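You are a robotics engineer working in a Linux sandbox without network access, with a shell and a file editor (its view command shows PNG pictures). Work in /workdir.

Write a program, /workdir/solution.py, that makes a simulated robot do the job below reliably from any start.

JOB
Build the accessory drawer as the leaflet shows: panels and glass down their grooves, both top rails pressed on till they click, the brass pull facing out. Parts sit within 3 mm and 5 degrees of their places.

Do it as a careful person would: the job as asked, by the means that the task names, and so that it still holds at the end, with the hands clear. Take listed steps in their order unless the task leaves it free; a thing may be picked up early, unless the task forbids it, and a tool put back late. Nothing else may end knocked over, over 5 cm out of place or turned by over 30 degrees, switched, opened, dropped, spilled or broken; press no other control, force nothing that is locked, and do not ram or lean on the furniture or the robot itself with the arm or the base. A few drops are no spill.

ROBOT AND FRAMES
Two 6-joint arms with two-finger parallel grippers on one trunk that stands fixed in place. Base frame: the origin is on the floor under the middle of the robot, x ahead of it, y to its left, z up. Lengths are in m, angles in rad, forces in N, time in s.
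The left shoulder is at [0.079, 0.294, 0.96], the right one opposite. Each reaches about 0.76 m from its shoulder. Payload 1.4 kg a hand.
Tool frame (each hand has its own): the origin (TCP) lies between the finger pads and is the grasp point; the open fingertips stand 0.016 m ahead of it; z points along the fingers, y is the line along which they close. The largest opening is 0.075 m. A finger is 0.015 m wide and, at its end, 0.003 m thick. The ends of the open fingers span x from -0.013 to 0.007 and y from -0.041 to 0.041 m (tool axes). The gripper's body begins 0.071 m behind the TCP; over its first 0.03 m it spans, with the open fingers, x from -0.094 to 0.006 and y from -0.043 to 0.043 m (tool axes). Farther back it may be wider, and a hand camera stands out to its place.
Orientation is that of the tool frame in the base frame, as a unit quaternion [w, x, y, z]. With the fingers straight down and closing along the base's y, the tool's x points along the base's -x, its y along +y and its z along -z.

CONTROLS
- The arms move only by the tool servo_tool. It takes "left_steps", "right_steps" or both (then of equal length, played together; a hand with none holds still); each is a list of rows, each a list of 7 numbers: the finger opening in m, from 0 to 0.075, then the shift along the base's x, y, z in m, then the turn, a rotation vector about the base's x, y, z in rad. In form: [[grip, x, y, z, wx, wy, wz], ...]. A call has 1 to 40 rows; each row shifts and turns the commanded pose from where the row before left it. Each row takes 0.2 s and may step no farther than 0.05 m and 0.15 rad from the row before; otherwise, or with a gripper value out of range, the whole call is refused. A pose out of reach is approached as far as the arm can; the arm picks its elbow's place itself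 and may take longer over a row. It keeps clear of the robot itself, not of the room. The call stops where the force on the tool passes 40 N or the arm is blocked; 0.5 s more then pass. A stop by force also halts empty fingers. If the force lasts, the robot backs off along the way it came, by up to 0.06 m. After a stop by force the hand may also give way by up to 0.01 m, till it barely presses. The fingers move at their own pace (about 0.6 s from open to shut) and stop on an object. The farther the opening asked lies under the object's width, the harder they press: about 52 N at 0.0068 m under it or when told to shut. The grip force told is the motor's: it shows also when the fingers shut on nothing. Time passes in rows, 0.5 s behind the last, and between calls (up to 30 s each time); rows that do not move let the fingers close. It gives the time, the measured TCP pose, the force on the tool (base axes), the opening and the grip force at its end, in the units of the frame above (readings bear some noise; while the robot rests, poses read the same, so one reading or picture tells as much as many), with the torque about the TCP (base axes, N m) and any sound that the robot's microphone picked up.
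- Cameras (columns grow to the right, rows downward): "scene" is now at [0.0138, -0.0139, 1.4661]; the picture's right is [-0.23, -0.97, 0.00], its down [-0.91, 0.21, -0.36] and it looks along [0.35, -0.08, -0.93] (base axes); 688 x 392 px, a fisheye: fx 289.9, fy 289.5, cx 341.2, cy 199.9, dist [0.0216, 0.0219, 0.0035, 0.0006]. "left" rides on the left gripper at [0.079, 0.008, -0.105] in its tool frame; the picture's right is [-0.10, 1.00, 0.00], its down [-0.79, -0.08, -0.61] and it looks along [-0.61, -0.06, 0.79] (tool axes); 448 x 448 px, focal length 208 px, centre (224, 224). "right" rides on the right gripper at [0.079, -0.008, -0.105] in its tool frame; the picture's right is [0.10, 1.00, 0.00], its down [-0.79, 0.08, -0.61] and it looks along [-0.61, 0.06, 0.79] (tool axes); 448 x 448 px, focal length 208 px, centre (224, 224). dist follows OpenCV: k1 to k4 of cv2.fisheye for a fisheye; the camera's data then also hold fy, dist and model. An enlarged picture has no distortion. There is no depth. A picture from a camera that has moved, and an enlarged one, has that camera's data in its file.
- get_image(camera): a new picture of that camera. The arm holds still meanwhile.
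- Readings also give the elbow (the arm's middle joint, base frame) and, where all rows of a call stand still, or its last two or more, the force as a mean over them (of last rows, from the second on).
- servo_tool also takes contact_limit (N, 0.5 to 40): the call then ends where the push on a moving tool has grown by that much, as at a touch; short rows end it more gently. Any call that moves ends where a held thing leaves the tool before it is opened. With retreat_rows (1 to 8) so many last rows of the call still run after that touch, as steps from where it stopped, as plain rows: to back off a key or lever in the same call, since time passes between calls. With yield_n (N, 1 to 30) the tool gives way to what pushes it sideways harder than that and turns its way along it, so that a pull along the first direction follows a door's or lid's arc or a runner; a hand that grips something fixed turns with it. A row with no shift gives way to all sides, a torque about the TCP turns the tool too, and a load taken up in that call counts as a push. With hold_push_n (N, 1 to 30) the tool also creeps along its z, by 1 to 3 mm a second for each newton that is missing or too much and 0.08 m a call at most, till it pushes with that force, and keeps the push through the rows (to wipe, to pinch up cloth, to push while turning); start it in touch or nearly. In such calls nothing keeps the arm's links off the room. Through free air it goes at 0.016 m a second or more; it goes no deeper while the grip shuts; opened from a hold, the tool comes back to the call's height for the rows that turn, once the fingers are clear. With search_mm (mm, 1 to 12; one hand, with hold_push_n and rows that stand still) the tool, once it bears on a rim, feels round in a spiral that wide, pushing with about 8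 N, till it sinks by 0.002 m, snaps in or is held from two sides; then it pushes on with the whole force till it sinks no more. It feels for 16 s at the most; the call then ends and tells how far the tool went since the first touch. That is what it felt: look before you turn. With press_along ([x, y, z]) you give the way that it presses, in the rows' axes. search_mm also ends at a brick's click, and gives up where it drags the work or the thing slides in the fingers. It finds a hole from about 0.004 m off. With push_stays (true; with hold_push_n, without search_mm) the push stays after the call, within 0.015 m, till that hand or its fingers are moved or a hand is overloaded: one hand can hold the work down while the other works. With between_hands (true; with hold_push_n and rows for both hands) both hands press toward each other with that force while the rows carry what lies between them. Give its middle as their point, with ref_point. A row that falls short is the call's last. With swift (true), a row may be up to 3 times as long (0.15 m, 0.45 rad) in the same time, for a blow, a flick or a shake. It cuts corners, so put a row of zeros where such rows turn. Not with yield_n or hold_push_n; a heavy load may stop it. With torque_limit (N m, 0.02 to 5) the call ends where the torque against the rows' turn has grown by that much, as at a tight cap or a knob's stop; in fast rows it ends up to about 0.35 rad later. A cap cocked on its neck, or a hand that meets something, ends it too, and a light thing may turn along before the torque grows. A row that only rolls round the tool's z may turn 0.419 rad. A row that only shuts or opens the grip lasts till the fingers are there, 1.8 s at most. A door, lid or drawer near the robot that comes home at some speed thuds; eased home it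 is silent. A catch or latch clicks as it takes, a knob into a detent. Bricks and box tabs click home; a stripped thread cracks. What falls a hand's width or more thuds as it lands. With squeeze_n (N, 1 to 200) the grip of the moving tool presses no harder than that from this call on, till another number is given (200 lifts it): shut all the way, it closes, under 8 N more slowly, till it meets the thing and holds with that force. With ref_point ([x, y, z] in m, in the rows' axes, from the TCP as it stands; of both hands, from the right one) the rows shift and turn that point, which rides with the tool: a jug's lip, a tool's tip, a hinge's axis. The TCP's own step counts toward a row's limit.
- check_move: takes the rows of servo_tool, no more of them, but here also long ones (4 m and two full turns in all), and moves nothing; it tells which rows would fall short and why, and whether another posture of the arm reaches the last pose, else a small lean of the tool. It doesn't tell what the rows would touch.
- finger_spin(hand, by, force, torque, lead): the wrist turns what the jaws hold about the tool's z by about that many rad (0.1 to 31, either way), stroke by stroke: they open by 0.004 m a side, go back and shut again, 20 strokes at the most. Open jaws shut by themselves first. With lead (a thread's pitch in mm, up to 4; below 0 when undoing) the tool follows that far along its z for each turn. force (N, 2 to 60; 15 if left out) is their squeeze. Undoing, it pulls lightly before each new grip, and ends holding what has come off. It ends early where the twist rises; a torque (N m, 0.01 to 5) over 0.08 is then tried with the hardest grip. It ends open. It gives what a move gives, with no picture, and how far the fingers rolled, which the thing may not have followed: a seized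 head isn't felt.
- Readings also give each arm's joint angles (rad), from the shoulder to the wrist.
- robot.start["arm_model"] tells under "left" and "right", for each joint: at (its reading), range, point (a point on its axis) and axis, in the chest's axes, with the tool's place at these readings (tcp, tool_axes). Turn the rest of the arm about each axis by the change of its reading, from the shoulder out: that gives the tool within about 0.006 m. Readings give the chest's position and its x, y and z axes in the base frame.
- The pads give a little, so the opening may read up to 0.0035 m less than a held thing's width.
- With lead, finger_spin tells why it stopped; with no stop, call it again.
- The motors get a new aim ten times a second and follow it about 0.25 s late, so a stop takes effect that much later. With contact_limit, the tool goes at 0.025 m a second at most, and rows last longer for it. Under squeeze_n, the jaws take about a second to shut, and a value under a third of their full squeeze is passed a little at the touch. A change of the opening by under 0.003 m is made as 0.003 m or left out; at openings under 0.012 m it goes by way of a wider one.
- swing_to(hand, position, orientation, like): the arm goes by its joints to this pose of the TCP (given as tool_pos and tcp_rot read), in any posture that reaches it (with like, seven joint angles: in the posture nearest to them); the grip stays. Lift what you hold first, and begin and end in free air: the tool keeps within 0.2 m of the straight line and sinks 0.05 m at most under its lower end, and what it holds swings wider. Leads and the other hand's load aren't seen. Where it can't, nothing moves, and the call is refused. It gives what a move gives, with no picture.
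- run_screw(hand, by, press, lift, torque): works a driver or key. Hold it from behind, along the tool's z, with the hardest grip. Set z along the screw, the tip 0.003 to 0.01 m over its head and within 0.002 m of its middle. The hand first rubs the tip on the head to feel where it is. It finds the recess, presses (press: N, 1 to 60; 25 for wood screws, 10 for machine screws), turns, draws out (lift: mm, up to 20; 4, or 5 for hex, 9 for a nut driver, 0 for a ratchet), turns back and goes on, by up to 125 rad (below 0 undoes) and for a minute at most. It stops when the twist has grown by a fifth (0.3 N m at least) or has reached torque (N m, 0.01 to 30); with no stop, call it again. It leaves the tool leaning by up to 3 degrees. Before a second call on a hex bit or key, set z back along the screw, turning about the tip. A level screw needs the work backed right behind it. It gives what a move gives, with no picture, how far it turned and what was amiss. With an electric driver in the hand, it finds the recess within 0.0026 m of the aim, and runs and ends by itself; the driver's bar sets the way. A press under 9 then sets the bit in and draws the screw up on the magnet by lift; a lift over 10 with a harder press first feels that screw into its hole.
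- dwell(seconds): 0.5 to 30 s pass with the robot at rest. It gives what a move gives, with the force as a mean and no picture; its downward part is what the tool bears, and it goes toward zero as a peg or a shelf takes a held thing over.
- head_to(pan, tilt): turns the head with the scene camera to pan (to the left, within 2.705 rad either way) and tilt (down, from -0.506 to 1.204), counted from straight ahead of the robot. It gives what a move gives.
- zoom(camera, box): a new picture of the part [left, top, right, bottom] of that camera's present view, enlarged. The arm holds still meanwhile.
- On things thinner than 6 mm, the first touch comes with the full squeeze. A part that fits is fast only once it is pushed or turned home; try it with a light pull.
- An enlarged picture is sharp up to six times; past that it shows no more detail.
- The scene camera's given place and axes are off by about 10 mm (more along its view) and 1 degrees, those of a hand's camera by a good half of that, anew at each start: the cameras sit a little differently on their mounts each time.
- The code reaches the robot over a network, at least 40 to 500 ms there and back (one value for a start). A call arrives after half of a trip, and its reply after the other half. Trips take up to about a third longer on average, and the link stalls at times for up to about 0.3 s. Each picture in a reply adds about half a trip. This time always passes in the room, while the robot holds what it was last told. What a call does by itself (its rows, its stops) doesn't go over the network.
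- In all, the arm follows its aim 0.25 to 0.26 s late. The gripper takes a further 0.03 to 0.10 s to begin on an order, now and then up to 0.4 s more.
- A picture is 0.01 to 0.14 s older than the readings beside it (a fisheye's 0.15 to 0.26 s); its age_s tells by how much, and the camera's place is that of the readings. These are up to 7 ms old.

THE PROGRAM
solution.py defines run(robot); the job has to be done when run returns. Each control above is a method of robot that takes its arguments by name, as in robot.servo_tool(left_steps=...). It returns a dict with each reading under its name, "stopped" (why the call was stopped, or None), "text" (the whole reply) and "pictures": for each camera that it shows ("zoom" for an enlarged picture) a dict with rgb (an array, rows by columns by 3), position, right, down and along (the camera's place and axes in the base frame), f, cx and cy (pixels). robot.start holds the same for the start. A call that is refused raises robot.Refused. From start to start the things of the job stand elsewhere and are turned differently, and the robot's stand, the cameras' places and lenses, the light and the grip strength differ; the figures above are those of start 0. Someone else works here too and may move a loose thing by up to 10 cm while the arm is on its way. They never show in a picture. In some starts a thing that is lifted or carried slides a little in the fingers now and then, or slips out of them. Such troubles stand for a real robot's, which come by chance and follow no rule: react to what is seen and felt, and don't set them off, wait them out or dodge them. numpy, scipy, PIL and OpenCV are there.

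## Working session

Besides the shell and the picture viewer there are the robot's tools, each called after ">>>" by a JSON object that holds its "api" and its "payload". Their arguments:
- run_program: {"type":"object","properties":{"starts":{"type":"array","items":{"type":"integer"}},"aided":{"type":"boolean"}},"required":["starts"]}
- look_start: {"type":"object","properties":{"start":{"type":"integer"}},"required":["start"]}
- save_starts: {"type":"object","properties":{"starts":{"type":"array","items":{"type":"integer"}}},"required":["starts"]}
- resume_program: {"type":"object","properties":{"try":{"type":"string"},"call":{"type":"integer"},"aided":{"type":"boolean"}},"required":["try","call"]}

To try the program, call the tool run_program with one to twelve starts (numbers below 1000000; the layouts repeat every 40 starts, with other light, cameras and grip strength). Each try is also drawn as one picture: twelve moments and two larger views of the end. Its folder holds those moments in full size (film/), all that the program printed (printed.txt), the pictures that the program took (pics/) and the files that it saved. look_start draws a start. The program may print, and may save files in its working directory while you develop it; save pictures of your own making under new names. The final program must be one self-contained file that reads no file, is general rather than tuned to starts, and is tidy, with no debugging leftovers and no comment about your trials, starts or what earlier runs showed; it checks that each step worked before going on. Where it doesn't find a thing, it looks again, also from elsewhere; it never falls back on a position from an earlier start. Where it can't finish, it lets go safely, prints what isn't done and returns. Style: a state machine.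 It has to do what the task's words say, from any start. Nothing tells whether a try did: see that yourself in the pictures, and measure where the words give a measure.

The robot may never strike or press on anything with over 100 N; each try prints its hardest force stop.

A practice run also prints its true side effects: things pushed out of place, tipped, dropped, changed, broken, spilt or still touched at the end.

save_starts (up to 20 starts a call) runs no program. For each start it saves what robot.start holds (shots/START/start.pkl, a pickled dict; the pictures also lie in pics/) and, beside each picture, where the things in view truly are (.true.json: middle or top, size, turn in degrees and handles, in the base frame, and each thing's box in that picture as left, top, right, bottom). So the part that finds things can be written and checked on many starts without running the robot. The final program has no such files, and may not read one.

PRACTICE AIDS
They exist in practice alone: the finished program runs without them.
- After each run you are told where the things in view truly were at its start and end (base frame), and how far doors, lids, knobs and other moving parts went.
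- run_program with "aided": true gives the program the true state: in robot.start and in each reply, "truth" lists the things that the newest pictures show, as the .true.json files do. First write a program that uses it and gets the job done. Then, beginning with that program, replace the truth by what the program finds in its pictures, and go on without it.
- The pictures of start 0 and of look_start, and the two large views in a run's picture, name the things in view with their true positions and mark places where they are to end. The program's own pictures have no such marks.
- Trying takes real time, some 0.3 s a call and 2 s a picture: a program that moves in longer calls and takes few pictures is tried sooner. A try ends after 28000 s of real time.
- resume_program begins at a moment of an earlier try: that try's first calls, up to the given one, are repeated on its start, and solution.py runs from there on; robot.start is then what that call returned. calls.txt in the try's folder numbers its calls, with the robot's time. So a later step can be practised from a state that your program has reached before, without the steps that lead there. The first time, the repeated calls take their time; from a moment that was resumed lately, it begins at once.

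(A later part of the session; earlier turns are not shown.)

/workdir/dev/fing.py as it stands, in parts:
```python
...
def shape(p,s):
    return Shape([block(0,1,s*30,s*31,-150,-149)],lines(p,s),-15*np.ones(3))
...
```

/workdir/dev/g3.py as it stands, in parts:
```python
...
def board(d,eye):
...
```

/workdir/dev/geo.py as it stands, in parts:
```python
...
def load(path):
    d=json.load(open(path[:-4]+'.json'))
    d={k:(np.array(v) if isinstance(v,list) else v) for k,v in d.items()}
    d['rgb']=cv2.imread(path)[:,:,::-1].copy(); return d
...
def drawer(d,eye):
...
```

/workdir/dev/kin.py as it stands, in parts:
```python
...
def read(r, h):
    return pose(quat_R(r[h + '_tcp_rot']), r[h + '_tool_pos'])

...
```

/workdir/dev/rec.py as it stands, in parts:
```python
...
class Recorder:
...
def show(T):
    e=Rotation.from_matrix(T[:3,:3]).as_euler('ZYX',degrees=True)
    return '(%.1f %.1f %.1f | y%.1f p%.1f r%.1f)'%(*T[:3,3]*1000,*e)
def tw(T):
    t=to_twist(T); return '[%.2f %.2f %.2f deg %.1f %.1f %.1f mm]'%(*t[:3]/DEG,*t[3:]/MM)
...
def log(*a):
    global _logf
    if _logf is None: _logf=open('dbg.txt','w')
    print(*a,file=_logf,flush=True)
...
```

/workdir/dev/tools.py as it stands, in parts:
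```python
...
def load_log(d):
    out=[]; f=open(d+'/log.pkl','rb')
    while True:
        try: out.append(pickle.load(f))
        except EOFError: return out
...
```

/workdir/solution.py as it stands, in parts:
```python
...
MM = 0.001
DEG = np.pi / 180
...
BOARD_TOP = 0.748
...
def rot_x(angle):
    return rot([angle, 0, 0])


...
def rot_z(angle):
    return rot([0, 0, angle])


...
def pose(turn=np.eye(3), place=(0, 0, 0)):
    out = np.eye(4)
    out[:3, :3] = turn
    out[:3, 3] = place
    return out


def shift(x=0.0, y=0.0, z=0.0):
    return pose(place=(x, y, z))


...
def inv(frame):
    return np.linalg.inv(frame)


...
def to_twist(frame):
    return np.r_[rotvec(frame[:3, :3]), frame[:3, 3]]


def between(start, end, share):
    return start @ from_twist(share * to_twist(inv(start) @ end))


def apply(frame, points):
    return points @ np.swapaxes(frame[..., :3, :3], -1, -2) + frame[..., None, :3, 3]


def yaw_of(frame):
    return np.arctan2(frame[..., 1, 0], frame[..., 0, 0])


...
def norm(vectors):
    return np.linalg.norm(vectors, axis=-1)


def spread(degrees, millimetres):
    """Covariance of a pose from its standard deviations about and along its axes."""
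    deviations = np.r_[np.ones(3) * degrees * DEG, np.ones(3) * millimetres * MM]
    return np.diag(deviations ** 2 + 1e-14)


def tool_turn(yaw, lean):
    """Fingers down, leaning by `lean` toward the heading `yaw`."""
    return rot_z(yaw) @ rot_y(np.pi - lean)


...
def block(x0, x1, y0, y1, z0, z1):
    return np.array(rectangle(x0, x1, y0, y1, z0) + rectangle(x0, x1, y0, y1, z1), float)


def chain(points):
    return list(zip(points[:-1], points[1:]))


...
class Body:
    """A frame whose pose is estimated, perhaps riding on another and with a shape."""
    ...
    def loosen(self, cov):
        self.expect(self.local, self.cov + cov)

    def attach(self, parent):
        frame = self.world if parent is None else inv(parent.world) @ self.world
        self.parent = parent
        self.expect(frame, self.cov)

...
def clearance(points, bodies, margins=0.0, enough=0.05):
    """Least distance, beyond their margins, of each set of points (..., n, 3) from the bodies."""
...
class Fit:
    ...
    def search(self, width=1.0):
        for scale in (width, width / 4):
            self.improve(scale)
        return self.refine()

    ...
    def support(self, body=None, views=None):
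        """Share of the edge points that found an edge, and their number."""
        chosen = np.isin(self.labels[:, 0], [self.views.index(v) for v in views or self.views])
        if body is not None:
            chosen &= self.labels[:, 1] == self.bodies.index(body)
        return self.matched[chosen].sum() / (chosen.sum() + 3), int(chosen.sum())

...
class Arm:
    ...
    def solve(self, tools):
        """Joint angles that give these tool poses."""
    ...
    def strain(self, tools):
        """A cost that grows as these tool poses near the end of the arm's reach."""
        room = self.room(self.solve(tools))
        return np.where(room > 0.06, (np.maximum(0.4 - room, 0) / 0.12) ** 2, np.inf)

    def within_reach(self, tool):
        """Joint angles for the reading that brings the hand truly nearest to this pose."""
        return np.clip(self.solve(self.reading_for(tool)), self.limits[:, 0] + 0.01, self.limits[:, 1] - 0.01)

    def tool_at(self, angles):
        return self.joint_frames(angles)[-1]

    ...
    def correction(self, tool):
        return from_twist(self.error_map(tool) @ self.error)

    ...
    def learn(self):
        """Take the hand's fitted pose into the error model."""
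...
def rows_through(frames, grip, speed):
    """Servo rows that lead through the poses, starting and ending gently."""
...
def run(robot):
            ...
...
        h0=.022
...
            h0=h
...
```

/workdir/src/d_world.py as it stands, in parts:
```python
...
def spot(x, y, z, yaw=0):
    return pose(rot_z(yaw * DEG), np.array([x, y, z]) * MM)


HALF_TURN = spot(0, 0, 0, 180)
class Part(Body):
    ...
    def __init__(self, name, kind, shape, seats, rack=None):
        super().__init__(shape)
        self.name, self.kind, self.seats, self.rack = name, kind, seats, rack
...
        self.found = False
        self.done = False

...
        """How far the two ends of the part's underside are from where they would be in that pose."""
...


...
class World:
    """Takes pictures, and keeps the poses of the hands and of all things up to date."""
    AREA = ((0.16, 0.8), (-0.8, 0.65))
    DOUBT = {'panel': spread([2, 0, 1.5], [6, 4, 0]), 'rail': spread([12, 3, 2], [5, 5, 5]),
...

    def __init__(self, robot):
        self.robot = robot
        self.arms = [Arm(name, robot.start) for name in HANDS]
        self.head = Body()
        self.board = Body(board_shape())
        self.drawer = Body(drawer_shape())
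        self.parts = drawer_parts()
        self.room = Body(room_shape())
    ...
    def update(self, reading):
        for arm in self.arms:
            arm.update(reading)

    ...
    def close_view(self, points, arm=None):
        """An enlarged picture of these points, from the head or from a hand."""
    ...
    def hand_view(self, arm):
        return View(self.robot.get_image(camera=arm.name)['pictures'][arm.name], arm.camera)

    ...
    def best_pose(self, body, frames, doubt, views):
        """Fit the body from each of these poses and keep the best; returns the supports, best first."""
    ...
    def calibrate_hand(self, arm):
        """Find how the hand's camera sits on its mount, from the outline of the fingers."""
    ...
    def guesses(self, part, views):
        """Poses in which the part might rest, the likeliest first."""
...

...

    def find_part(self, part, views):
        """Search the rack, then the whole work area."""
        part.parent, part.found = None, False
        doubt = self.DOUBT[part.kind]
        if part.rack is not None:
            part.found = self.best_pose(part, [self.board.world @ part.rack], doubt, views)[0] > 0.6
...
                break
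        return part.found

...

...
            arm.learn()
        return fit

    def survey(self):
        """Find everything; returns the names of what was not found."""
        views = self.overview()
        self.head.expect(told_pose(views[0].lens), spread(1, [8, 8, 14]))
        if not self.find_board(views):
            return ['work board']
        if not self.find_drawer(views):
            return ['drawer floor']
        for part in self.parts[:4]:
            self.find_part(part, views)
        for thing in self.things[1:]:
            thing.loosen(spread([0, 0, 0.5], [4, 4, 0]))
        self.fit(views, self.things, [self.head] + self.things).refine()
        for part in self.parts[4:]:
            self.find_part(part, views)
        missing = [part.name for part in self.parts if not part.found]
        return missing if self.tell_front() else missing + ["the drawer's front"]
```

```bash
cd /workdir && cat > src/f_plan.py <<'E'
# ---------------------------------------------------------------- planning

class Grasps:
    """Tool poses in a part's frame: as the fingers come to it, and once they have shut on it."""
    SPAN = {'panel': 60, 'rail': 90, 'pull': 15}
    STYLES = {  # height of the fingertips in mm, roll and skew against the part in degrees, cost
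        'panel': [(6, 0, 0, 0)],
        'rail': [(-4.2, 0, 0, 0), (-1, 0, 0, 3), (2.3, 0, 0, 10), (-4.2, 0, 25, 6), (-4.2, 0, -25, 6)],
        'pull': [(-2.5, 0, 0, 0), (-1, 0, 0, 0.5), (-1, -5, 0, 2), (1, -5, 0, 5)]}

    def __init__(self, part):
        span, rows = self.SPAN[part.kind], []
        for lean, flip in product(range(-28, 50, 7), (0, 180)):
            tool = spot(0, 0, 6 * abs(np.sin(lean * DEG)), flip) @ pose(tool_turn(0, lean * DEG)) @ spot(0, 0, -16)
            cost = (lean / 25) ** 2
            for along, (tips, roll, skew, extra) in product(range(-span, span + 1, 15), self.STYLES[part.kind]):
                rows.append((spot(along, 0, tips, skew) @ pose(rot_x(roll * DEG)) @ tool, spot(along, 0, tips) @ tool,
                             2 * part.shape.half[1], cost + extra + (along / min(35, 0.7 * span)) ** 2))
            if part.kind == 'pull':
                endwise = spot(0, -4, -2, 90) @ tool
                rows.append((endwise, endwise, 2 * part.shape.half[0], cost + 5))
        self.take, self.hold, self.width, self.cost = map(np.array, zip(*rows))
        self.opening = self.width + (0.024 if part.kind == 'panel' else 0.015)


class Transfer:
    """One hand takes a part with one grasp to a goal on the drawer or on the board."""

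    def __init__(self, part, arm, grasps, index, base, goal):
        self.part, self.arm, self.index, self.base, self.goal = part, arm, index, base, goal
        self.take, self.hold = grasps.take[index], grasps.hold[index]
        self.width, self.opening = grasps.width[index], grasps.opening[index]

    def above(self, height):
        return raised(self.base.world @ self.goal, height)


class Planner:
    """Chooses hands, grasps and places from what the arms can reach."""
    ENTRY = {'panel': 0.088, 'rail': 0.02, 'pull': 0.03}

    def __init__(self, world):
        self.world = world
        self.grasps = {part: Grasps(part) for part in world.parts}

    def crowding(self, arm, tools, openings, obstacles):
        """A cost that grows as the gripper nears the obstacles."""
        cost = np.zeros(len(tools))
        for opening in np.unique(openings):
            hull, same = arm.hull(opening), openings == opening
            free = clearance(apply(tools[same], hull), obstacles, 0.08 * np.maximum(-hull[:, 2] - 0.01, 0), 0.02)
            tips = np.vstack([hull[hull[:, 2] > 0] + np.array([x, y, 0]) * MM for x in (-5, 5) for y in (-3, 3)])
            tight = clearance(apply(tools[same], tips), obstacles, 0, 0.01) < -2 * MM
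            cost[same] = np.where(free > -0.5 * MM, 2.0 * tight, np.inf)
        return cost

    def pick_costs(self, part, arm, frame):
        grasps = self.grasps[part]
        tools = frame @ grasps.take
        cost = grasps.cost + arm.strain(tools) + np.minimum(arm.strain(raised(tools, 0.04)), 12) / 2
        usable = np.isfinite(cost)
        others = self.world.obstacles(part)
        itself = Body(part.shape, None, frame)
        cost[usable] += self.crowding(arm, tools[usable], grasps.opening[usable], others + [itself])
        cost[usable] += self.crowding(arm, tools[usable], grasps.width[usable], others)
        return cost

    def seat_costs(self, part, arm, seat, drawers):
        """Cost of each grasp for setting the part into this seat, for each pose of the drawer."""
        world, grasps = self.world, self.grasps[part]
        near = [Body(world.drawer.shape), Body(part.shape, None, seat)]
        if part.kind == 'pull':
            near += [Body(other.shape, None, place) for other in world.parts[:-1] for place in other.seats]
        usable = np.isfinite(self.crowding(arm, seat @ grasps.hold, grasps.opening, near))
        tools = drawers[:, None] @ (seat @ grasps.hold[usable])
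        cost = np.full((len(drawers), len(usable)), np.inf)
        cost[:, usable] = arm.strain(tools) + arm.strain(raised(tools, self.ENTRY[part.kind]))
        return cost

    def to_seat(self, part):
        """The cheapest transfer of the part to a free seat, and its cost."""
        world, best = self.world, (np.inf, None)
        for arm in world.arms:
            picks = self.pick_costs(part, arm, part.world)
            for seat, turn in product(world.free_seats(part), part.turns):
                cost = picks + self.seat_costs(part, arm, seat @ turn, world.drawer.world[None])[0]
                if cost.min() < best[0]:
                    best = cost.min(), Transfer(part, arm, self.grasps[part], cost.argmin(), world.drawer, seat @ turn)
        return best


E
cat > src/e_move.py <<'E'
# ---------------------------------------------------------------- moving

class Trouble(Exception):
    """A step did not go as expected."""


def raised(frames, height):
    return shift(z=height) @ frames


class Mover:
    """Moves one arm at a time, to poses that are meant truly and not as read."""

    def __init__(self, world):
        self.world = world

    def send(self, arm, rows, **options):
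        for first in range(0, len(rows), 40):
            reply = self.world.robot.servo_tool(**{arm.name + '_steps': rows[first:first + 40]}, **options)
            self.world.update(reply)
            if reply['stopped']:
                raise Trouble('the %s arm was stopped: %s' % (arm.name, reply['stopped']))
        return reply

    def set_grip(self, arm, opening, **options):
        arm.grip = float(min(opening, 0.075))
        return self.send(arm, [[arm.grip, 0, 0, 0, 0, 0, 0]] * 2, **options)

    def straight(self, arm, tool, speed=0.06):
        return self.send(arm, rows_through([arm.tool, arm.tool_at(arm.within_reach(tool))], arm.grip, speed))

    def rise(self, arm, height, speed=0.06):
        return self.straight(arm, raised(arm.hand.world, height), speed)

    def sweep(self, arm, stops):
        """Readings along a path that is straight in the joints between these stops."""
        return [arm.tool_at(a + (b - a) * share) for a, b in chain(stops)
                for share in np.linspace(0, 1, int(abs(b - a).max() / 0.04) + 2)]

    def lifted(self, arm, angles, height):
        """Joint angles with the tool at least at this height, drawn in if it would be out of reach."""
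        tool = arm.tool_at(angles)
        if tool[2, 3] >= height:
            return angles
        tool[2, 3] = height
        return np.clip(arm.solve(tool), arm.limits[:, 0] + 0.05, arm.limits[:, 1] - 0.05)

    def travel_to(self, arm, angles):
        """Go to these joint angles over whatever lies between."""
        points = arm.hull(arm.opening)
        if arm.load:
            points = np.vstack([points, apply(arm.load.local, arm.load.shape.hull)])
        obstacles = self.world.obstacles(arm.hand) + [b for a in self.world.arms if a is not arm for b in a.bodies]
        best = (-np.inf, None)
        for height in BOARD_TOP + np.array([0, 0.08, 0.12, 0.15, 0.18, 0.21, 0.24, 0.28, 0.32]):
            path = self.sweep(arm, [arm.angles, self.lifted(arm, arm.angles, height),
                                    self.lifted(arm, angles, height), angles])
            truly = np.array([tool @ arm.correction(tool) for tool in path])
            spots = apply(truly, points)
            free = clearance(spots, obstacles)
            wanted = np.min([free[end] - MM + 0.2 * norm((spots - spots[end])[..., :2]).max(1) - 0.003
                             for end in (0, -1)], 0)
            spare = (free - np.minimum(wanted, 0.025)).min()
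            if spare > best[0]:
                best = spare, path
            if spare >= 0:
                break
        self.send(arm, rows_through([arm.tool] + best[1][1:], arm.grip, 0.15 if arm.load else 0.2))

    def travel(self, arm, tool):
        self.travel_to(arm, arm.within_reach(tool))

    def park(self, arm):
        if norm(arm.angles - arm.rest_angles) > 0.2:
            self.travel_to(arm, arm.rest_angles)


E
python3 - <<'E'
s=open('/workdir/src/d_world.py').read()
s=s.replace("""        self.width = 2 * shape.half[1]
        self.opening = self.width + (0.024 if kind == 'panel' else 0.015)
        self.found = False
        self.seat = None
        self.done = False
""","""        self.turns = [np.eye(4)] + [HALF_TURN] * (kind != 'pull')
        self.found = False
        self.done = False

    def offset_from(self, frame):
        \"\"\"How far the two ends of the part's underside are from where they would be in that pose.\"\"\"
        ends = self.shape.half * [[-1, 0, -1], [1, 0, -1]]
        return apply(inv(frame) @ self.world, ends) - ends
""")
s=s.replace("""             'pull': spread([10, 4, 6], [4, 4, 4])}
""","""             'pull': spread([7, 3, 5], [4, 4, 4])}
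    TILTS = {'panel': [(0, 0, 0)], 'rail': [(0, 0, 0), (0, 5, 0), (0, -5, 0), (0, 0, 28), (0, 0, -28)],
             'pull': [(yaw, 0, roll) for yaw in (0, 180) for roll in (4, 16, 32)]}
""").replace("spread([14, 3, 2]","spread([12, 3, 2]")
a=s.index("    def find_part"); b=s.index("    def survey")
s=s[:a]+'''    def tilted(self, part, frames):
        turns = Rotation.from_euler('ZYX', self.TILTS[part.kind], degrees=True).as_matrix()
        return [pose(rot_z(yaw_of(frame)) @ turn, frame[:3, 3]) for frame in frames for turn in turns]

    def find_part(self, part, views):
        """Search the rack, then the whole work area."""
        part.parent, part.found = None, False
        doubt = self.DOUBT[part.kind]
        if part.rack is not None:
            part.found = self.best_pose(part, [self.board.world @ part.rack], doubt, views)[0] > 0.6
        for frame in [] if part.found else self.guesses(part, views):
            close = [self.close_view(apply(frame, part.shape.box))]
            if self.best_pose(part, self.tilted(part, [frame]), doubt, close)[0] > (0.7 if part.kind == 'rail' else 0.5):
                part.found = True
                break
        return part.found

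    def free_seats(self, part):
        return [seat for seat in part.seats
                if not any(other.done and norm((other.local - seat)[:3, 3]) < 0.01 for other in self.parts)]

    def observe(self, views, unknowns, width=1.0):
        """Fit the unknown poses, and those of the hands that took pictures, to all that the views show."""
        arms = [arm for arm in self.arms if any(view.camera is arm.camera for view in views)]
        fit = self.fit(views, self.things, [arm.hand for arm in arms] + unknowns).search(width)
        for arm in arms:
            arm.learn()
        return fit

'''+s[b:]
open('/workdir/src/d_world.py','w').write(s)
E
cat > dev/e6.py <<'E'
def ends_views(w,part):
    if part.kind=='pull': return [w.close_view(part.box)]
    h=part.shape.half
    return [w.close_view(apply(part.world,block(s*(h[0]-.05),s*(h[0]+.02),-.02,.02,-h[2]-.03,h[2]))) for s in (-1,1)]
def rep(tag,w,fit,arm,part):
    log(w.robot.n,tag,'hand',tw(inv(arm.tool)@arm.hand.world),'sup',[round(float(fit.support(None,[v])[0]),2) for v in fit.views],'part',[round(float(fit.support(part,[v])[0]),2) for v in fit.views],'F',arm.force)
def run(robot):
    robot=Recorder(robot)
    w=World(robot); m=Mover(w); P=Planner(w)
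    log([w.calibrate_hand(a) for a in w.arms])
    for a in w.arms: m.park(a)
    w.update(robot.head_to(pan=0,tilt=1.06))
    log(w.survey())
    for part in w.parts:
        c,T=P.to_seat(part); arm=T.arm
        log('==',part.name,c,arm.name,show(part.world),'take',show(T.take))
        for a in w.arms:
            if a is not arm: m.park(a)
        arm.grip=float(T.opening)
        m.travel(arm,raised(part.world@T.take,.06))
        part.loosen(spread([1,.3,.3],[.5,.5,.5])*(1 if part.kind=='panel' else 9))
        for h in ((.04 if part.kind=='panel' else .02),0,0,None):
            fit=w.observe([w.hand_view(arm)]+([w.close_view(part.box,arm)] if part.kind=='pull' else []),[part]); part.loosen(spread(.1,.1))
            rep('pick',w,fit,arm,part); log('    err',tw(inv(part.world@T.take)@arm.hand.world))
            if h is not None: m.straight(arm,raised(part.world@T.take,h))
        r=m.set_grip(arm,0); log('grip',arm.opening,r[arm.name+'_grip_force'])
        part.loosen(spread(1,1))
        fit=w.observe([w.hand_view(arm)],[part]); rep('held',w,fit,arm,part)
        part.attach(arm.hand); arm.load=part; log('    inhand',tw(T.hold@part.local))
        m.rise(arm,.03)
        top={'panel':.072,'rail':.009,'pull':.0144}[part.kind]
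        m.travel(arm,T.above(top+.022)@inv(part.local))
        part.loosen(spread(1,1))
        hs={'panel':[.01,.004,.003,.003,-.012,-.04,-.072],'rail':[.008,.003,.002,.002,-.004,-.009,-.015],'pull':[.008,.003,.002,.002,-.005,-.0144,-.018]}[part.kind]
        h0=.022
        for h in hs+[None]:
            w.drawer.loosen(spread([0,0,.1],[.3,.3,0])); part.loosen(spread([.1,.3,.1],[.3,.05,.3]))
            fit=w.observe([w.hand_view(arm)]+ends_views(w,part),[part,w.drawer]); rep('place %.0f'%(h0*1000),w,fit,arm,part)
            log('    off',(part.offset_from(T.above(top))/MM).ravel(),'roll %.1f'%(to_twist(inv(T.above(0))@part.world)[0]/DEG),'inhand',tw(T.hold@part.local))
            if h is None: break
            r=m.straight(arm,T.above(top+h)@inv(part.local),.04) if h>0 else m.rise(arm,h-h0,.03)
            if 'sound' in r['text'] or 'click' in r['text']: log(r['text'])
            h0=h
        m.set_grip(arm,T.opening); arm.load=None; part.attach(w.drawer); part.done=True
        m.rise(arm,.04)
        part.loosen(spread(1,2))
        w.observe([w.hand_view(arm)]+ends_views(w,part),[part,w.drawer])
        log('  final',(part.offset_from(T.above(0))/MM).ravel(),show(w.drawer.world))
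    for a in w.arms: m.park(a)
    w.close_view(w.drawer.box)
E
cat src/*.py dev/rec.py dev/e6.py > solution.py
```

```text
(no output)
```

>>> {"api": "run_program", "payload": {"starts": [5], "aided": true}}

```text
start 5: the program crashed; ended at 264 s after 309 calls; force stops 0; side effects: none; picture: runs/010_start5/film.png
truly, at the start (base frame, m): drawer floor middle [0.429, -0.092, 0.796], turned -91.0 degrees; side panel middle [0.463, 0.123, 0.784], turned -91.0 degrees; side panel middle [0.463, 0.188, 0.784], turned -91.0 degrees; back panel middle [0.425, -0.372, 0.784], turned -1.0 degrees; glass pane middle [0.426, -0.307, 0.784], turned -1.0 degrees; brass pull middle [0.274, 0.118, 0.758], turned -154.0 degrees; top rail middle [0.459, 0.319, 0.758], turned 35.0 degrees; top rail middle [0.454, -0.451, 0.762], turned -105.0 degrees; grey work board middle [0.429, -0.092, 0.752], turned -91.0 degrees
truly, at the end (base frame, m): drawer floor middle [0.429, -0.092, 0.796], turned -91.0 degrees; side panel middle [0.432, 0.047, 0.8], turned -91.0 degrees; side panel middle [0.428, -0.23, 0.8], turned -91.0 degrees; back panel middle [0.529, -0.094, 0.8], turned 89.0 degrees; glass pane middle [0.331, -0.09, 0.8], turned 89.0 degrees; brass pull middle [0.274, 0.118, 0.758], turned -154.0 degrees; top rail middle [0.434, 0.049, 0.851], turned 89.0 degrees; top rail middle [0.427, -0.231, 0.843], turned -91.0 degrees; grey work board middle [0.429, -0.092, 0.752], turned -91.0 degrees; white lounge t-shirt middle [0.738, -0.183, 0.784], its own corners (two of the hem, then the upper outer ends) [[0.832, -0.175, 0.743], [0.728, -0.201, 0.742], [0.819, -0.054, 0.752], [0.807, -0.242, 0.741]], the middle of its top edge [0.628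, -0.151, 0.745], 12% lying open; drawer leaflet middle [0.747, -0.498, 0.873], turned -89.0 degrees
Traceback (most recent call last):
  File "solution.py", line 1164, in run
    c,T=P.to_seat(part); arm=T.arm
                             ^^^^^
AttributeError: 'NoneType' object has no attribute 'arm'
```

```bash
cd /workdir; cat runs/010_start5/dbg.txt | head -90
```

```text
[True, True]
[]
== back panel 1.7028419491551903 right (413.6 -372.7 783.6 | y-1.1 p-0.0 r-0.1) take (-7.5 0.0 22.9 | y180.0 p28.0 r180.0)
19 pick hand [0.84 1.35 1.64 deg 14.1 1.1 -7.1 mm] sup [0.8] part [0.98] F [-0.8  0.5  0.6]
    err [1.00 1.09 2.43 deg -13.7 -0.7 -62.4 mm]
21 pick hand [0.91 1.50 1.72 deg 13.7 0.1 -7.0 mm] sup [0.82] part [0.98] F [-1.8  0.5  0.5]
    err [0.16 0.63 0.24 deg -17.5 -0.4 -35.2 mm]
23 pick hand [0.90 1.37 1.75 deg 13.7 0.3 -6.8 mm] sup [0.71] part [0.82] F [ 0.2 -0.9  0.7]
    err [0.16 -0.22 -0.22 deg -3.4 -0.6 -0.3 mm]
25 pick hand [0.80 1.46 1.64 deg 13.8 1.1 -6.5 mm] sup [0.72] part [0.98] F [0.4 0.3 0.2]
    err [-0.41 -0.11 -0.20 deg 1.8 1.7 1.6 mm]
grip 0.0076 51.0
27 held hand [0.79 1.44 1.64 deg 13.6 1.0 -6.7 mm] sup [0.71] part [0.98] F [-0.43  0.1   0.09]
    inhand [0.97 -0.27 -0.19 deg 0.9 0.4 2.3 mm]
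32 place 22 hand [-0.12 1.99 2.05 deg 5.4 13.1 -0.9 mm] sup [0.72, 0.93, 0.78] part [0.48, 0.98, 0.99] F [10.5  2.5  2. ]
    off [-2.78 -1.72 21.19 -2.79 -0.06 19.19] roll -0.2 inhand [0.01 0.02 0.16 deg 0.1 -0.4 3.4 mm]
36 place 10 hand [-0.24 1.91 1.98 deg 5.7 12.3 -0.9 mm] sup [0.73, 0.9, 0.77] part [0.48, 0.96, 0.99] F [ 2.8  0.5 -1. ]
    off [-1.01 -2.78 11.57 -1.02 -0.72 11.53] roll -0.2 inhand [-0.10 0.03 0.24 deg 0.0 -0.4 3.5 mm]
40 place 4 hand [-0.21 1.89 2.08 deg 6.0 12.0 -0.7 mm] sup [0.74, 0.9, 0.74] part [0.52, 0.95, 0.98] F [2.6 0.8 0.9]
    off [-0.53 -0.48  2.66 -0.53  0.85  2.2 ] roll 0.3 inhand [-0.08 0.03 0.28 deg -0.1 -0.4 3.5 mm]
44 place 3 hand [-0.23 1.89 2.05 deg 6.0 11.7 -0.9 mm] sup [0.75, 0.9, 0.74] part [0.54, 0.95, 0.97] F [-7.  -2.7 -2.7]
    off [-0.01  1.73  1.01 -0.01  0.63  1.32] roll 0.3 inhand [-0.07 0.05 0.30 deg -0.1 -0.4 3.5 mm]
48 place 3 hand [-0.21 1.89 2.12 deg 6.2 12.5 -1.1 mm] sup [0.76, 0.92, 0.76] part [0.54, 0.94, 0.98] F [13.   3.3  0.4]
    off [ 0.8  -0.77  5.67  0.8  -0.88  6.64] roll -0.4 inhand [-0.07 0.02 0.34 deg -0.2 -0.3 3.6 mm]
52 place -12 hand [-0.29 1.89 2.06 deg 6.1 12.1 -0.9 mm] sup [0.78, 0.9, 0.74] part [0.63, 0.94, 0.98] F [ 1.8  0.  -1.4]
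    off [ 1.38  0.13 -8.01  1.38 -0.13 -7.1 ] roll -0.1 inhand [-0.02 0.03 0.36 deg -0.2 -0.3 3.5 mm]
56 place -40 hand [-0.24 1.95 2.09 deg 5.5 12.0 -1.5 mm] sup [0.8, 0.91, 0.73] part [0.65, 0.95, 0.96] F [-9.2 -3.1 -1.8]
    off [  1.81   0.15 -33.42   1.81  -0.13 -32.66] roll -0.2 inhand [-0.02 0.08 0.37 deg -0.1 -0.3 3.4 mm]
60 place -72 hand [-0.35 1.89 2.02 deg 5.6 12.2 -0.9 mm] sup [0.85, 0.89, 0.69] part [0.92, 0.96, 0.94] F [ 2.7  0.4 -1.1]
    off [  1.95   0.53 -65.44   1.95   0.17 -64.78] roll -0.4 inhand [-0.05 0.07 0.34 deg -0.1 -0.3 3.3 mm]
  final [2.25 0.45 1.43 2.25 0.11 1.22] (418.9 -92.0 748.0 | y-91.0 p-0.0 r0.0)
== first side panel 0.31360000000000005 left (452.6 123.4 783.6 | y-1.1 p-0.0 r-0.1) take (-3.9 0.0 23.0 | y180.0 p14.0 r180.0)
68 pick hand [0.03 1.28 -0.03 deg 11.4 3.4 -3.6 mm] sup [0.85] part [0.82] F [ 6.1 -2.6  0.1]
    err [0.38 0.79 -0.09 deg -3.4 4.7 -64.0 mm]
70 pick hand [0.10 1.12 0.03 deg 11.5 3.1 -3.7 mm] sup [0.81] part [0.97] F [-1.6  1.   0.4]
    err [-0.01 0.29 0.18 deg -7.1 -1.2 -37.6 mm]
72 pick hand [-0.04 1.10 0.21 deg 12.1 1.0 -2.8 mm] sup [0.83] part [0.96] F [ 7.3 -3.7 -1.5]
    err [-0.03 -0.30 0.23 deg -1.7 -2.2 1.4 mm]
74 pick hand [-0.04 1.07 0.29 deg 12.0 1.1 -3.4 mm] sup [0.86] part [0.98] F [-2.7  0.5 -0.9]
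    err [-0.00 0.25 0.15 deg 2.6 0.3 3.0 mm]
grip 0.0073 50.9
76 held hand [0.02 1.07 0.24 deg 11.9 1.1 -3.2 mm] sup [0.84] part [0.97] F [-1.35  0.31 -0.25]
    inhand [0.95 -0.44 -0.11 deg 2.2 0.8 2.4 mm]
81 place 22 hand [-0.44 1.13 0.14 deg 10.7 2.5 -3.0 mm] sup [0.77, 0.58, 0.69] part [0.96, 0.73, 0.62] F [ 4.7 -3.6  1. ]
    off [ 5.62 -0.35 26.93  5.6  -0.95 29.44] roll -0.3 inhand [0.78 -0.26 -0.36 deg 2.0 0.6 2.5 mm]
85 place 10 hand [-0.53 1.09 0.04 deg 10.4 3.1 -2.4 mm] sup [0.79, 0.58, 0.64] part [0.91, 0.9, 0.26] F [ 2.4 -1.6  0.1]
    off [-1.24  0.95  8.06 -1.24  1.61  7.91] roll 0.2 inhand [0.79 -0.33 -0.36 deg 2.0 0.6 2.5 mm]
89 place 4 hand [-0.64 1.06 0.04 deg 10.4 3.4 -2.8 mm] sup [0.79, 0.6, 0.65] part [0.95, 0.91, 0.3] F [-0.1 -0.3 -1.1]
    off [ 0.6  -0.4   6.89  0.6   0.23  7.76] roll -0.1 inhand [0.74 -0.37 -0.36 deg 2.0 0.6 2.5 mm]
93 place 3 hand [-0.56 1.06 -0.05 deg 10.4 3.2 -2.7 mm] sup [0.79, 0.57, 0.65] part [0.95, 0.9, 0.23] F [-1.   1.4 -0.4]
    off [0.02 0.35 1.94 0.02 0.17 2.48] roll 0.1 inhand [0.69 -0.40 -0.36 deg 2.0 0.6 2.6 mm]
97 place 3 hand [-0.64 1.05 0.08 deg 10.5 2.9 -2.6 mm] sup [0.81, 0.56, 0.65] part [0.95, 0.9, 0.29] F [-2.3  1.9 -1.2]
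    off [-0.34 -0.31  2.5  -0.34 -0.68  2.46] roll -0.3 inhand [0.62 -0.43 -0.35 deg 2.0 0.5 2.6 mm]
101 place -12 hand [-0.56 0.97 0.07 deg 10.7 3.1 -2.6 mm] sup [0.78, 0.57, 0.63] part [0.94, 0.88, 0.0] F [-0.5 -0.1  0.8]
    off [ -0.06   0.17 -11.34  -0.06  -0.11 -10.62] roll -0.2 inhand [0.61 -0.48 -0.34 deg 2.1 0.5 2.7 mm]
105 place -40 hand [-0.43 0.89 0.05 deg 9.9 4.2 -2.3 mm] sup [0.76, 0.57, 0.74] part [0.92, 0.64, 0.0] F [ 0.1 -0.1  3.2]
    off [  1.03   0.19 -40.11   1.02  -0.02 -38.61] roll -0.3 inhand [0.58 -0.52 -0.32 deg 2.1 0.5 2.8 mm]
109 place -72 hand [-0.31 0.92 0.14 deg 11.0 3.3 -2.5 mm] sup [0.81, 0.85, 0.77] part [0.93, 0.0, 0.0] F [-0.5  0.8  1.1]
    off [  1.48   0.08 -71.94   1.47   0.06 -70.31] roll -0.3 inhand [0.63 -0.46 -0.23 deg 2.2 0.5 3.0 mm]
  final [ 1.07 -1.06 -0.3   1.04 -0.58  2.92] (418.8 -91.2 748.0 | y-90.9 p0.0 r0.0)
== second side panel 11.06735889065278 right (453.7 188.5 783.6 | y-1.1 p-0.0 r-0.1) take (-57.1 0.0 21.0 | y180.0 p49.0 r180.0)
117 pick hand [1.98 -0.47 -0.39 deg 10.5 -6.0 -3.2 mm] sup [0.7] part [0.87] F [ 3.5 11.4 -0.3]
    err [0.64 -1.02 -0.80 deg -41.2 -3.9 -41.2 mm]
119 pick hand [1.99 -0.42 -0.42 deg 11.7 -5.6 -2.7 mm] sup [0.65] part [0.82] F [ 5.  13.8 -0.4]
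    err [-0.16 0.06 -0.21 deg -28.5 1.8 -25.6 mm]
121 pick hand [2.12 -0.38 -0.33 deg 9.9 -5.9 -3.7 mm] sup [0.57] part [0.78] F [-1.9 -3.5  2.3]
    err [0.06 -0.05 0.08 deg -2.7 1.0 -0.6 mm]
123 pick hand [2.13 -0.36 -0.48 deg 9.8 -6.2 -3.2 mm] sup [0.58] part [0.87] F [0.8 1.8 0.1]
    err [0.20 0.22 -0.47 deg 3.4 -2.0 3.0 mm]
grip 0.0073 50.5
125 held hand [2.17 -0.38 -0.42 deg 9.6 -6.1 -3.2 mm] sup [0.56] part [0.79] F [-1.79 -4.49  0.2 ]
    inhand [-0.20 -0.32 0.10 deg -0.3 -0.5 4.0 mm]
130 place 22 hand [1.57 1.04 0.79 deg 11.3 -1.1 -6.7 mm] sup [0.62, 0.89, 0.89] part [0.83, 0.95, 0.98] F [-0.8  1.3  2.2]
    off [-0.72  3.66 27.85 -0.73  4.74 27.44] roll 1.1 inhand [-0.21 -0.25 0.32 deg -0.5 -0.1 3.5 mm]
134 place 10 hand [1.66 1.00 0.84 deg 11.1 -2.1 -6.6 mm] sup [0.63, 0.93, 0.9] part [0.84, 0.94, 0.96] F [-0.6 -0.8  2.4]
    off [1.48 0.33 9.38 1.48 0.44 9.12] roll 0.1 inhand [-0.21 -0.24 0.29 deg -0.6 -0.1 3.7 mm]
138 place 4 hand [1.46 1.03 0.72 deg 11.1 -1.6 -6.6 mm] sup [0.61, 0.89, 0.86] part [0.79, 0.94, 0.97] F [-0.1  0.8  2.8]
    off [-0.39 -0.64  5.08 -0.39 -0.72  5.04] roll 0.0 inhand [-0.24 -0.23 0.31 deg -0.6 -0.0 3.8 mm]
142 place 3 hand [1.63 1.04 0.74 deg 10.7 -2.0 -6.6 mm] sup [0.63, 0.93, 0.87] part [0.81, 0.94, 0.96] F [-0.5 -1.   0.4]
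    off [-0.35 -0.62  3.21 -0.35 -0.64  3.33] roll -0.0 inhand [-0.26 -0.29 0.30 deg -0.7 -0.0 4.0 mm]
146 place 3 hand [1.60 1.09 0.77 deg 10.7 -2.3 -6.6 mm] sup [0.62, 0.93, 0.88] part [0.78, 0.94, 0.97] F [ 1.  -0.6  0.2]
    off [-0.35 -0.54  2.79 -0.35 -0.57  2.84] roll -0.1 inhand [-0.27 -0.32 0.32 deg -0.8 0.0 4.1 mm]
150 place -12 hand [1.60 1.02 0.85 deg 10.4 -2.5 -6.0 mm] sup [0.65, 0.9, 0.9] part [0.85, 0.93, 0.96] F [ 0.4 -1.3  3. ]
    off [  0.85   0.04 -11.34   0.85  -0.12 -11.4 ] roll -0.1 inhand [-0.29 -0.22 0.34 deg -1.1 0.1 4.0 mm]
154 place -40 hand [1.79 1.23 0.87 deg 10.3 -2.8 -6.1 mm] sup [0.62, 0.94, 0.92] part [0.66, 0.87, 0.88] F [-4.4 -2.9  1.1]
    off [ -1.4   -0.1  -41.56  -1.41  -0.31 -42.95] roll -0.4 inhand [-0.31 -0.26 0.38 deg -1.1 0.1 4.0 mm]
158 place -72 hand [1.38 1.02 0.77 deg 10.2 -2.7 -6.8 mm] sup [0.63, 0.84, 0.89] part [0.0, 0.73, 0.82] F [-0.4 -0.4  0.6]
    off [  0.91   0.34 -69.76   0.9    1.27 -68.97] roll -0.2 inhand [-0.38 -0.22 0.43 deg -1.1 0.1 3.8 mm]
  final [4.09 0.94 2.21 4.05 2.11 5.89] (418.9 -92.1 748.0 | y-91.1 p-0.0 r0.0)
== glass pane 0.0 right (414.7 -307.4 783.6 | y-1.2 p-0.0 r-0.4) take (-0.0 0.0 22.0 | y180.0 p0.0 r180.0)
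```

```bash
cd /workdir && tail -n +101 runs/010_start5/dbg.txt | sed 's/hand \[[^]]*\] sup/sup/; s/inhand.*//' | grep -v '^ *$' | paste -sd' ' | sed 's/ \([0-9]* \(pick\|place\|held\)\)/\n\1/g; s/==/\n==/g; s/  */ /g' | cut -c1-260; python3 - <<'E'
exec(open('/workdir/dev/tools.py').read())
L=load_log('/workdir/runs/010_start5'); ks=set()
for n,name,a,r in L:
    if name=='servo_tool':
        new=set(r)-ks; ks|=new
        if new and n>5: print(n,{k:r[k] for k in new})
E
```

```text
178 place 22 sup [0.79, 0.0, 0.56] part [0.86, 0.0, 0.0] F [1.9 0.3 0.5] off [-0.08 -2.58 24.41 -0.12 -7.3 25.06] roll -0.6 
182 place 10 sup [0.74, 0.0, 0.61] part [0.66, 0.0, 0.0] F [2. 0.6 0.1] off [-0.9 -1.36 11.93 -0.9 -0.87 12.46] roll -0.0 
186 place 4 sup [0.71, 0.0, 0.61] part [0.52, 0.0, 0.0] F [ 1.1 -0.1 -0.9] off [-1.06 0.41 3.79 -1.06 1.37 3.1 ] roll 0.1 
190 place 3 sup [0.71, 0.0, 0.63] part [0.51, 0.0, 0.0] F [-1.3 -1.1 -1. ] off [-0.49 0.35 3.29 -0.5 1.35 1.36] roll 0.3 
194 place 3 sup [0.73, 0.0, 0.6] part [0.57, 0.0, 0.0] F [-0.5 -0.1 -2.7] off [ 0.35 -0.19 1.77 0.35 0.52 0.89] roll 0.1 
198 place -12 sup [0.77, 0.0, 0.67] part [0.71, 0.0, 0.0] F [ 0.2 0.1 -1.3] off [ 1.47 -0.15 -10.26 1.47 0.15 -10.5 ] roll -0.2 
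202 place -40 sup [0.82, 0.0, 0.76] part [0.86, 0.0, 0.0] F [1. 0.2 0.2] off [ 1.12 -0.2 -37.04 1.11 -0.05 -39.1 ] roll -0.1 
206 place -72 sup [0.82, 0.0, 0.55] part [0.84, 0.0, 0.0] F [-3. -1.4 2.9] off [ 0.82 -0.06 -63.27 0.79 -0.49 -67.21] roll -0.5 final [ 0.63 -0.68 8.16 0.61 -0.38 5.46] (419.0 -90.9 748.0 | y-91.1 p-0.0 r0.0) 
== first top rail 0.07840000000000001 left (452.0 320.9 754.7 | y127.9 p2.3 r3.7) take (1.9 -0.0 12.4 | y-0.0 p7.0 r180.0)
214 pick sup [0.62] part [0.22] F [-6.8 1.2 0.8] err [-0.29 -0.22 0.33 deg -6.9 -1.8 -59.3 mm]
216 pick sup [0.67] part [0.22] F [-8.2 -0.3 0.8] err [-0.08 -0.14 0.35 deg -4.7 -0.7 -20.4 mm]
218 pick sup [0.69] part [0.27] F [-2. -0.9 0.5] err [0.02 -0.06 -0.08 deg -1.8 0.8 -0.4 mm]
220 pick sup [0.68] part [0.24] F [-0.4 -1.1 0.4] err [0.17 0.13 -0.20 deg -0.4 -0.4 0.9 mm] grip 0.0211 51.5
222 held sup [0.76] part [0.49] F [ 2.17 -0.05 0.2 ]
227 place 22 sup [0.73, 0.68, 0.54] part [0.68, 0.75, 0.81] F [-0.1 -0.4 0.7] off [-2.27 -2.63 28.57 -2.39 0.7 22.12] roll -3.9 
231 place 8 sup [0.72, 0.66, 0.47] part [0.67, 0.54, 0.41] F [-0.9 -0.8 1.5] off [1.25 0.84 7.86 1.25 0.55 6.36] roll -1.2 
235 place 3 sup [0.71, 0.66, 0.47] part [0.7, 0.42, 0.39] F [ 2. -2.6 -0.6] off [0.51 0. 2.23 0.51 0.36 1.73] roll -0.1 
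239 place 2 sup [0.72, 0.71, 0.64] part [0.67, 0.81, 0.75] F [-1.3 1.1 0.4] off [ 0.31 -1.14 2.19 0.3 -0.58 1.22] roll -0.2 
243 place 2 sup [0.72, 0.68, 0.66] part [0.69, 0.78, 0.76] F [-4.5 3.2 -1.1] off [ 0.45 0.08 3.95 0.45 -0.87 2.94] roll 0.1 
247 place -4 sup [0.76, 0.69, 0.48] part [0.69, 0.46, 0.43] F [0. 0. 0.8] off [-0.91 0.93 3.48 -0.92 0.02 1.33] roll 0.2 
251 place -9 sup [0.76, 0.65, 0.53] part [0.69, 0.43, 0.43] F [ 2.6 -0.9 3.1] off [-0.85 0.04 2.6 -0.85 -0.33 0.7 ] roll 0.5 
255 place -15 sup [0.76, 0.71, 0.51] part [0.78, 0.4, 0.4] F [ 0.6 -0.2 3.9] off [-1.39 -0.08 0.25 -1.39 -0.38 -1.3 ] roll 0.8 final [-0.98 -0.77 10.1 -0.98 -0.87 9.52] (419.2 -91.2 748.0 | y-90.9 p0.0 r0.0) 
== second top rail 0.0 right (445.6 -457.2 753.7 | y165.1 p2.0 r1.3) take (0.0 -0.0 11.8 | y-0.0 p0.0 r180.0)
263 pick sup [0.82] part [0.84] F [-5.3 1.1 0. ] err [-1.09 -3.23 -0.19 deg -1.7 -6.1 -52.2 mm]
265 pick sup [0.87] part [0.94] F [-1.3 -0.1 1.4] err [-0.14 -0.09 -0.57 deg -1.6 1.9 -19.0 mm]
267 pick sup [0.8] part [0.81] F [ 7.6 -3.2 -1.2] err [0.36 0.01 -0.10 deg 0.1 1.8 -0.8 mm]
269 pick sup [0.78] part [0.77] F [-1.9 1.8 0.9] err [0.09 0.10 -0.01 deg 0.3 0.6 0.9 mm] grip 0.0211 51.6
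271 held sup [0.78] part [0.74] F [-1.57 0.63 0.69]
276 place 22 sup [0.71, 0.82, 0.77] part [0.66, 0.85, 0.77] F [ 8.6 0.6 -0.7] off [-0.86 2.65 26.18 -0.87 1.3 24.56] roll 0.8 
280 place 8 sup [0.7, 0.76, 0.68] part [0.68, 0.71, 0.61] F [ 0.1 -0.3 0. ] off [ 0.07 0.4 12.26 0.05 -0.19 9.59] roll -0.2 
284 place 3 sup [0.75, 0.79, 0.61] part [0.71, 0.75, 0.66] F [-0.5 0.3 0.1] off [-0.82 -0.1 3.49 -0.82 0.57 2.93] roll -0.1 
288 place 2 sup [0.73, 0.79, 0.62] part [0.69, 0.71, 0.62] F [0.3 0.3 0.1] off [-0.15 -0.03 0.31 -0.15 0.42 1.75] roll -0.0 
292 place 2 sup [0.73, 0.79, 0.57] part [0.67, 0.81, 0.62] F [-6.8 -1.2 -1.2] off [ 0.1 0.34 -1. 0.09 -0.67 0.72] roll -0.0 
296 place -4 sup [0.74, 0.76, 0.55] part [0.66, 0.66, 0.59] F [ 0.1 -0.2 0.2] off [-0.95 -0.01 -3.61 -0.96 -1.01 -3.32] roll -0.1 
300 place -9 sup [0.74, 0.83, 0.63] part [0.66, 0.63, 0.61] F [ 1.3 -0.2 1.6] off [-1.21 -0.37 -7.25 -1.22 -0.86 -7.41] roll -0.1 
304 place -15 sup [0.76, 0.82, 0.62] part [0.65, 0.63, 0.65] F [1.5 0.5 4.8] off [-1.41 -0.21 -7.43 -1.41 -0.75 -8.18] roll -0.2 final [-1.25 -0.1 0.59 -1.25 -0.66 1.51] (419.0 -92.1 748.0 | y-91.0 p-0.0 r0.0)
26 {'left_mean force': [0.68, 0.76, 0.32], 'right_mean force': [-0.43, 0.1, 0.09]}
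```

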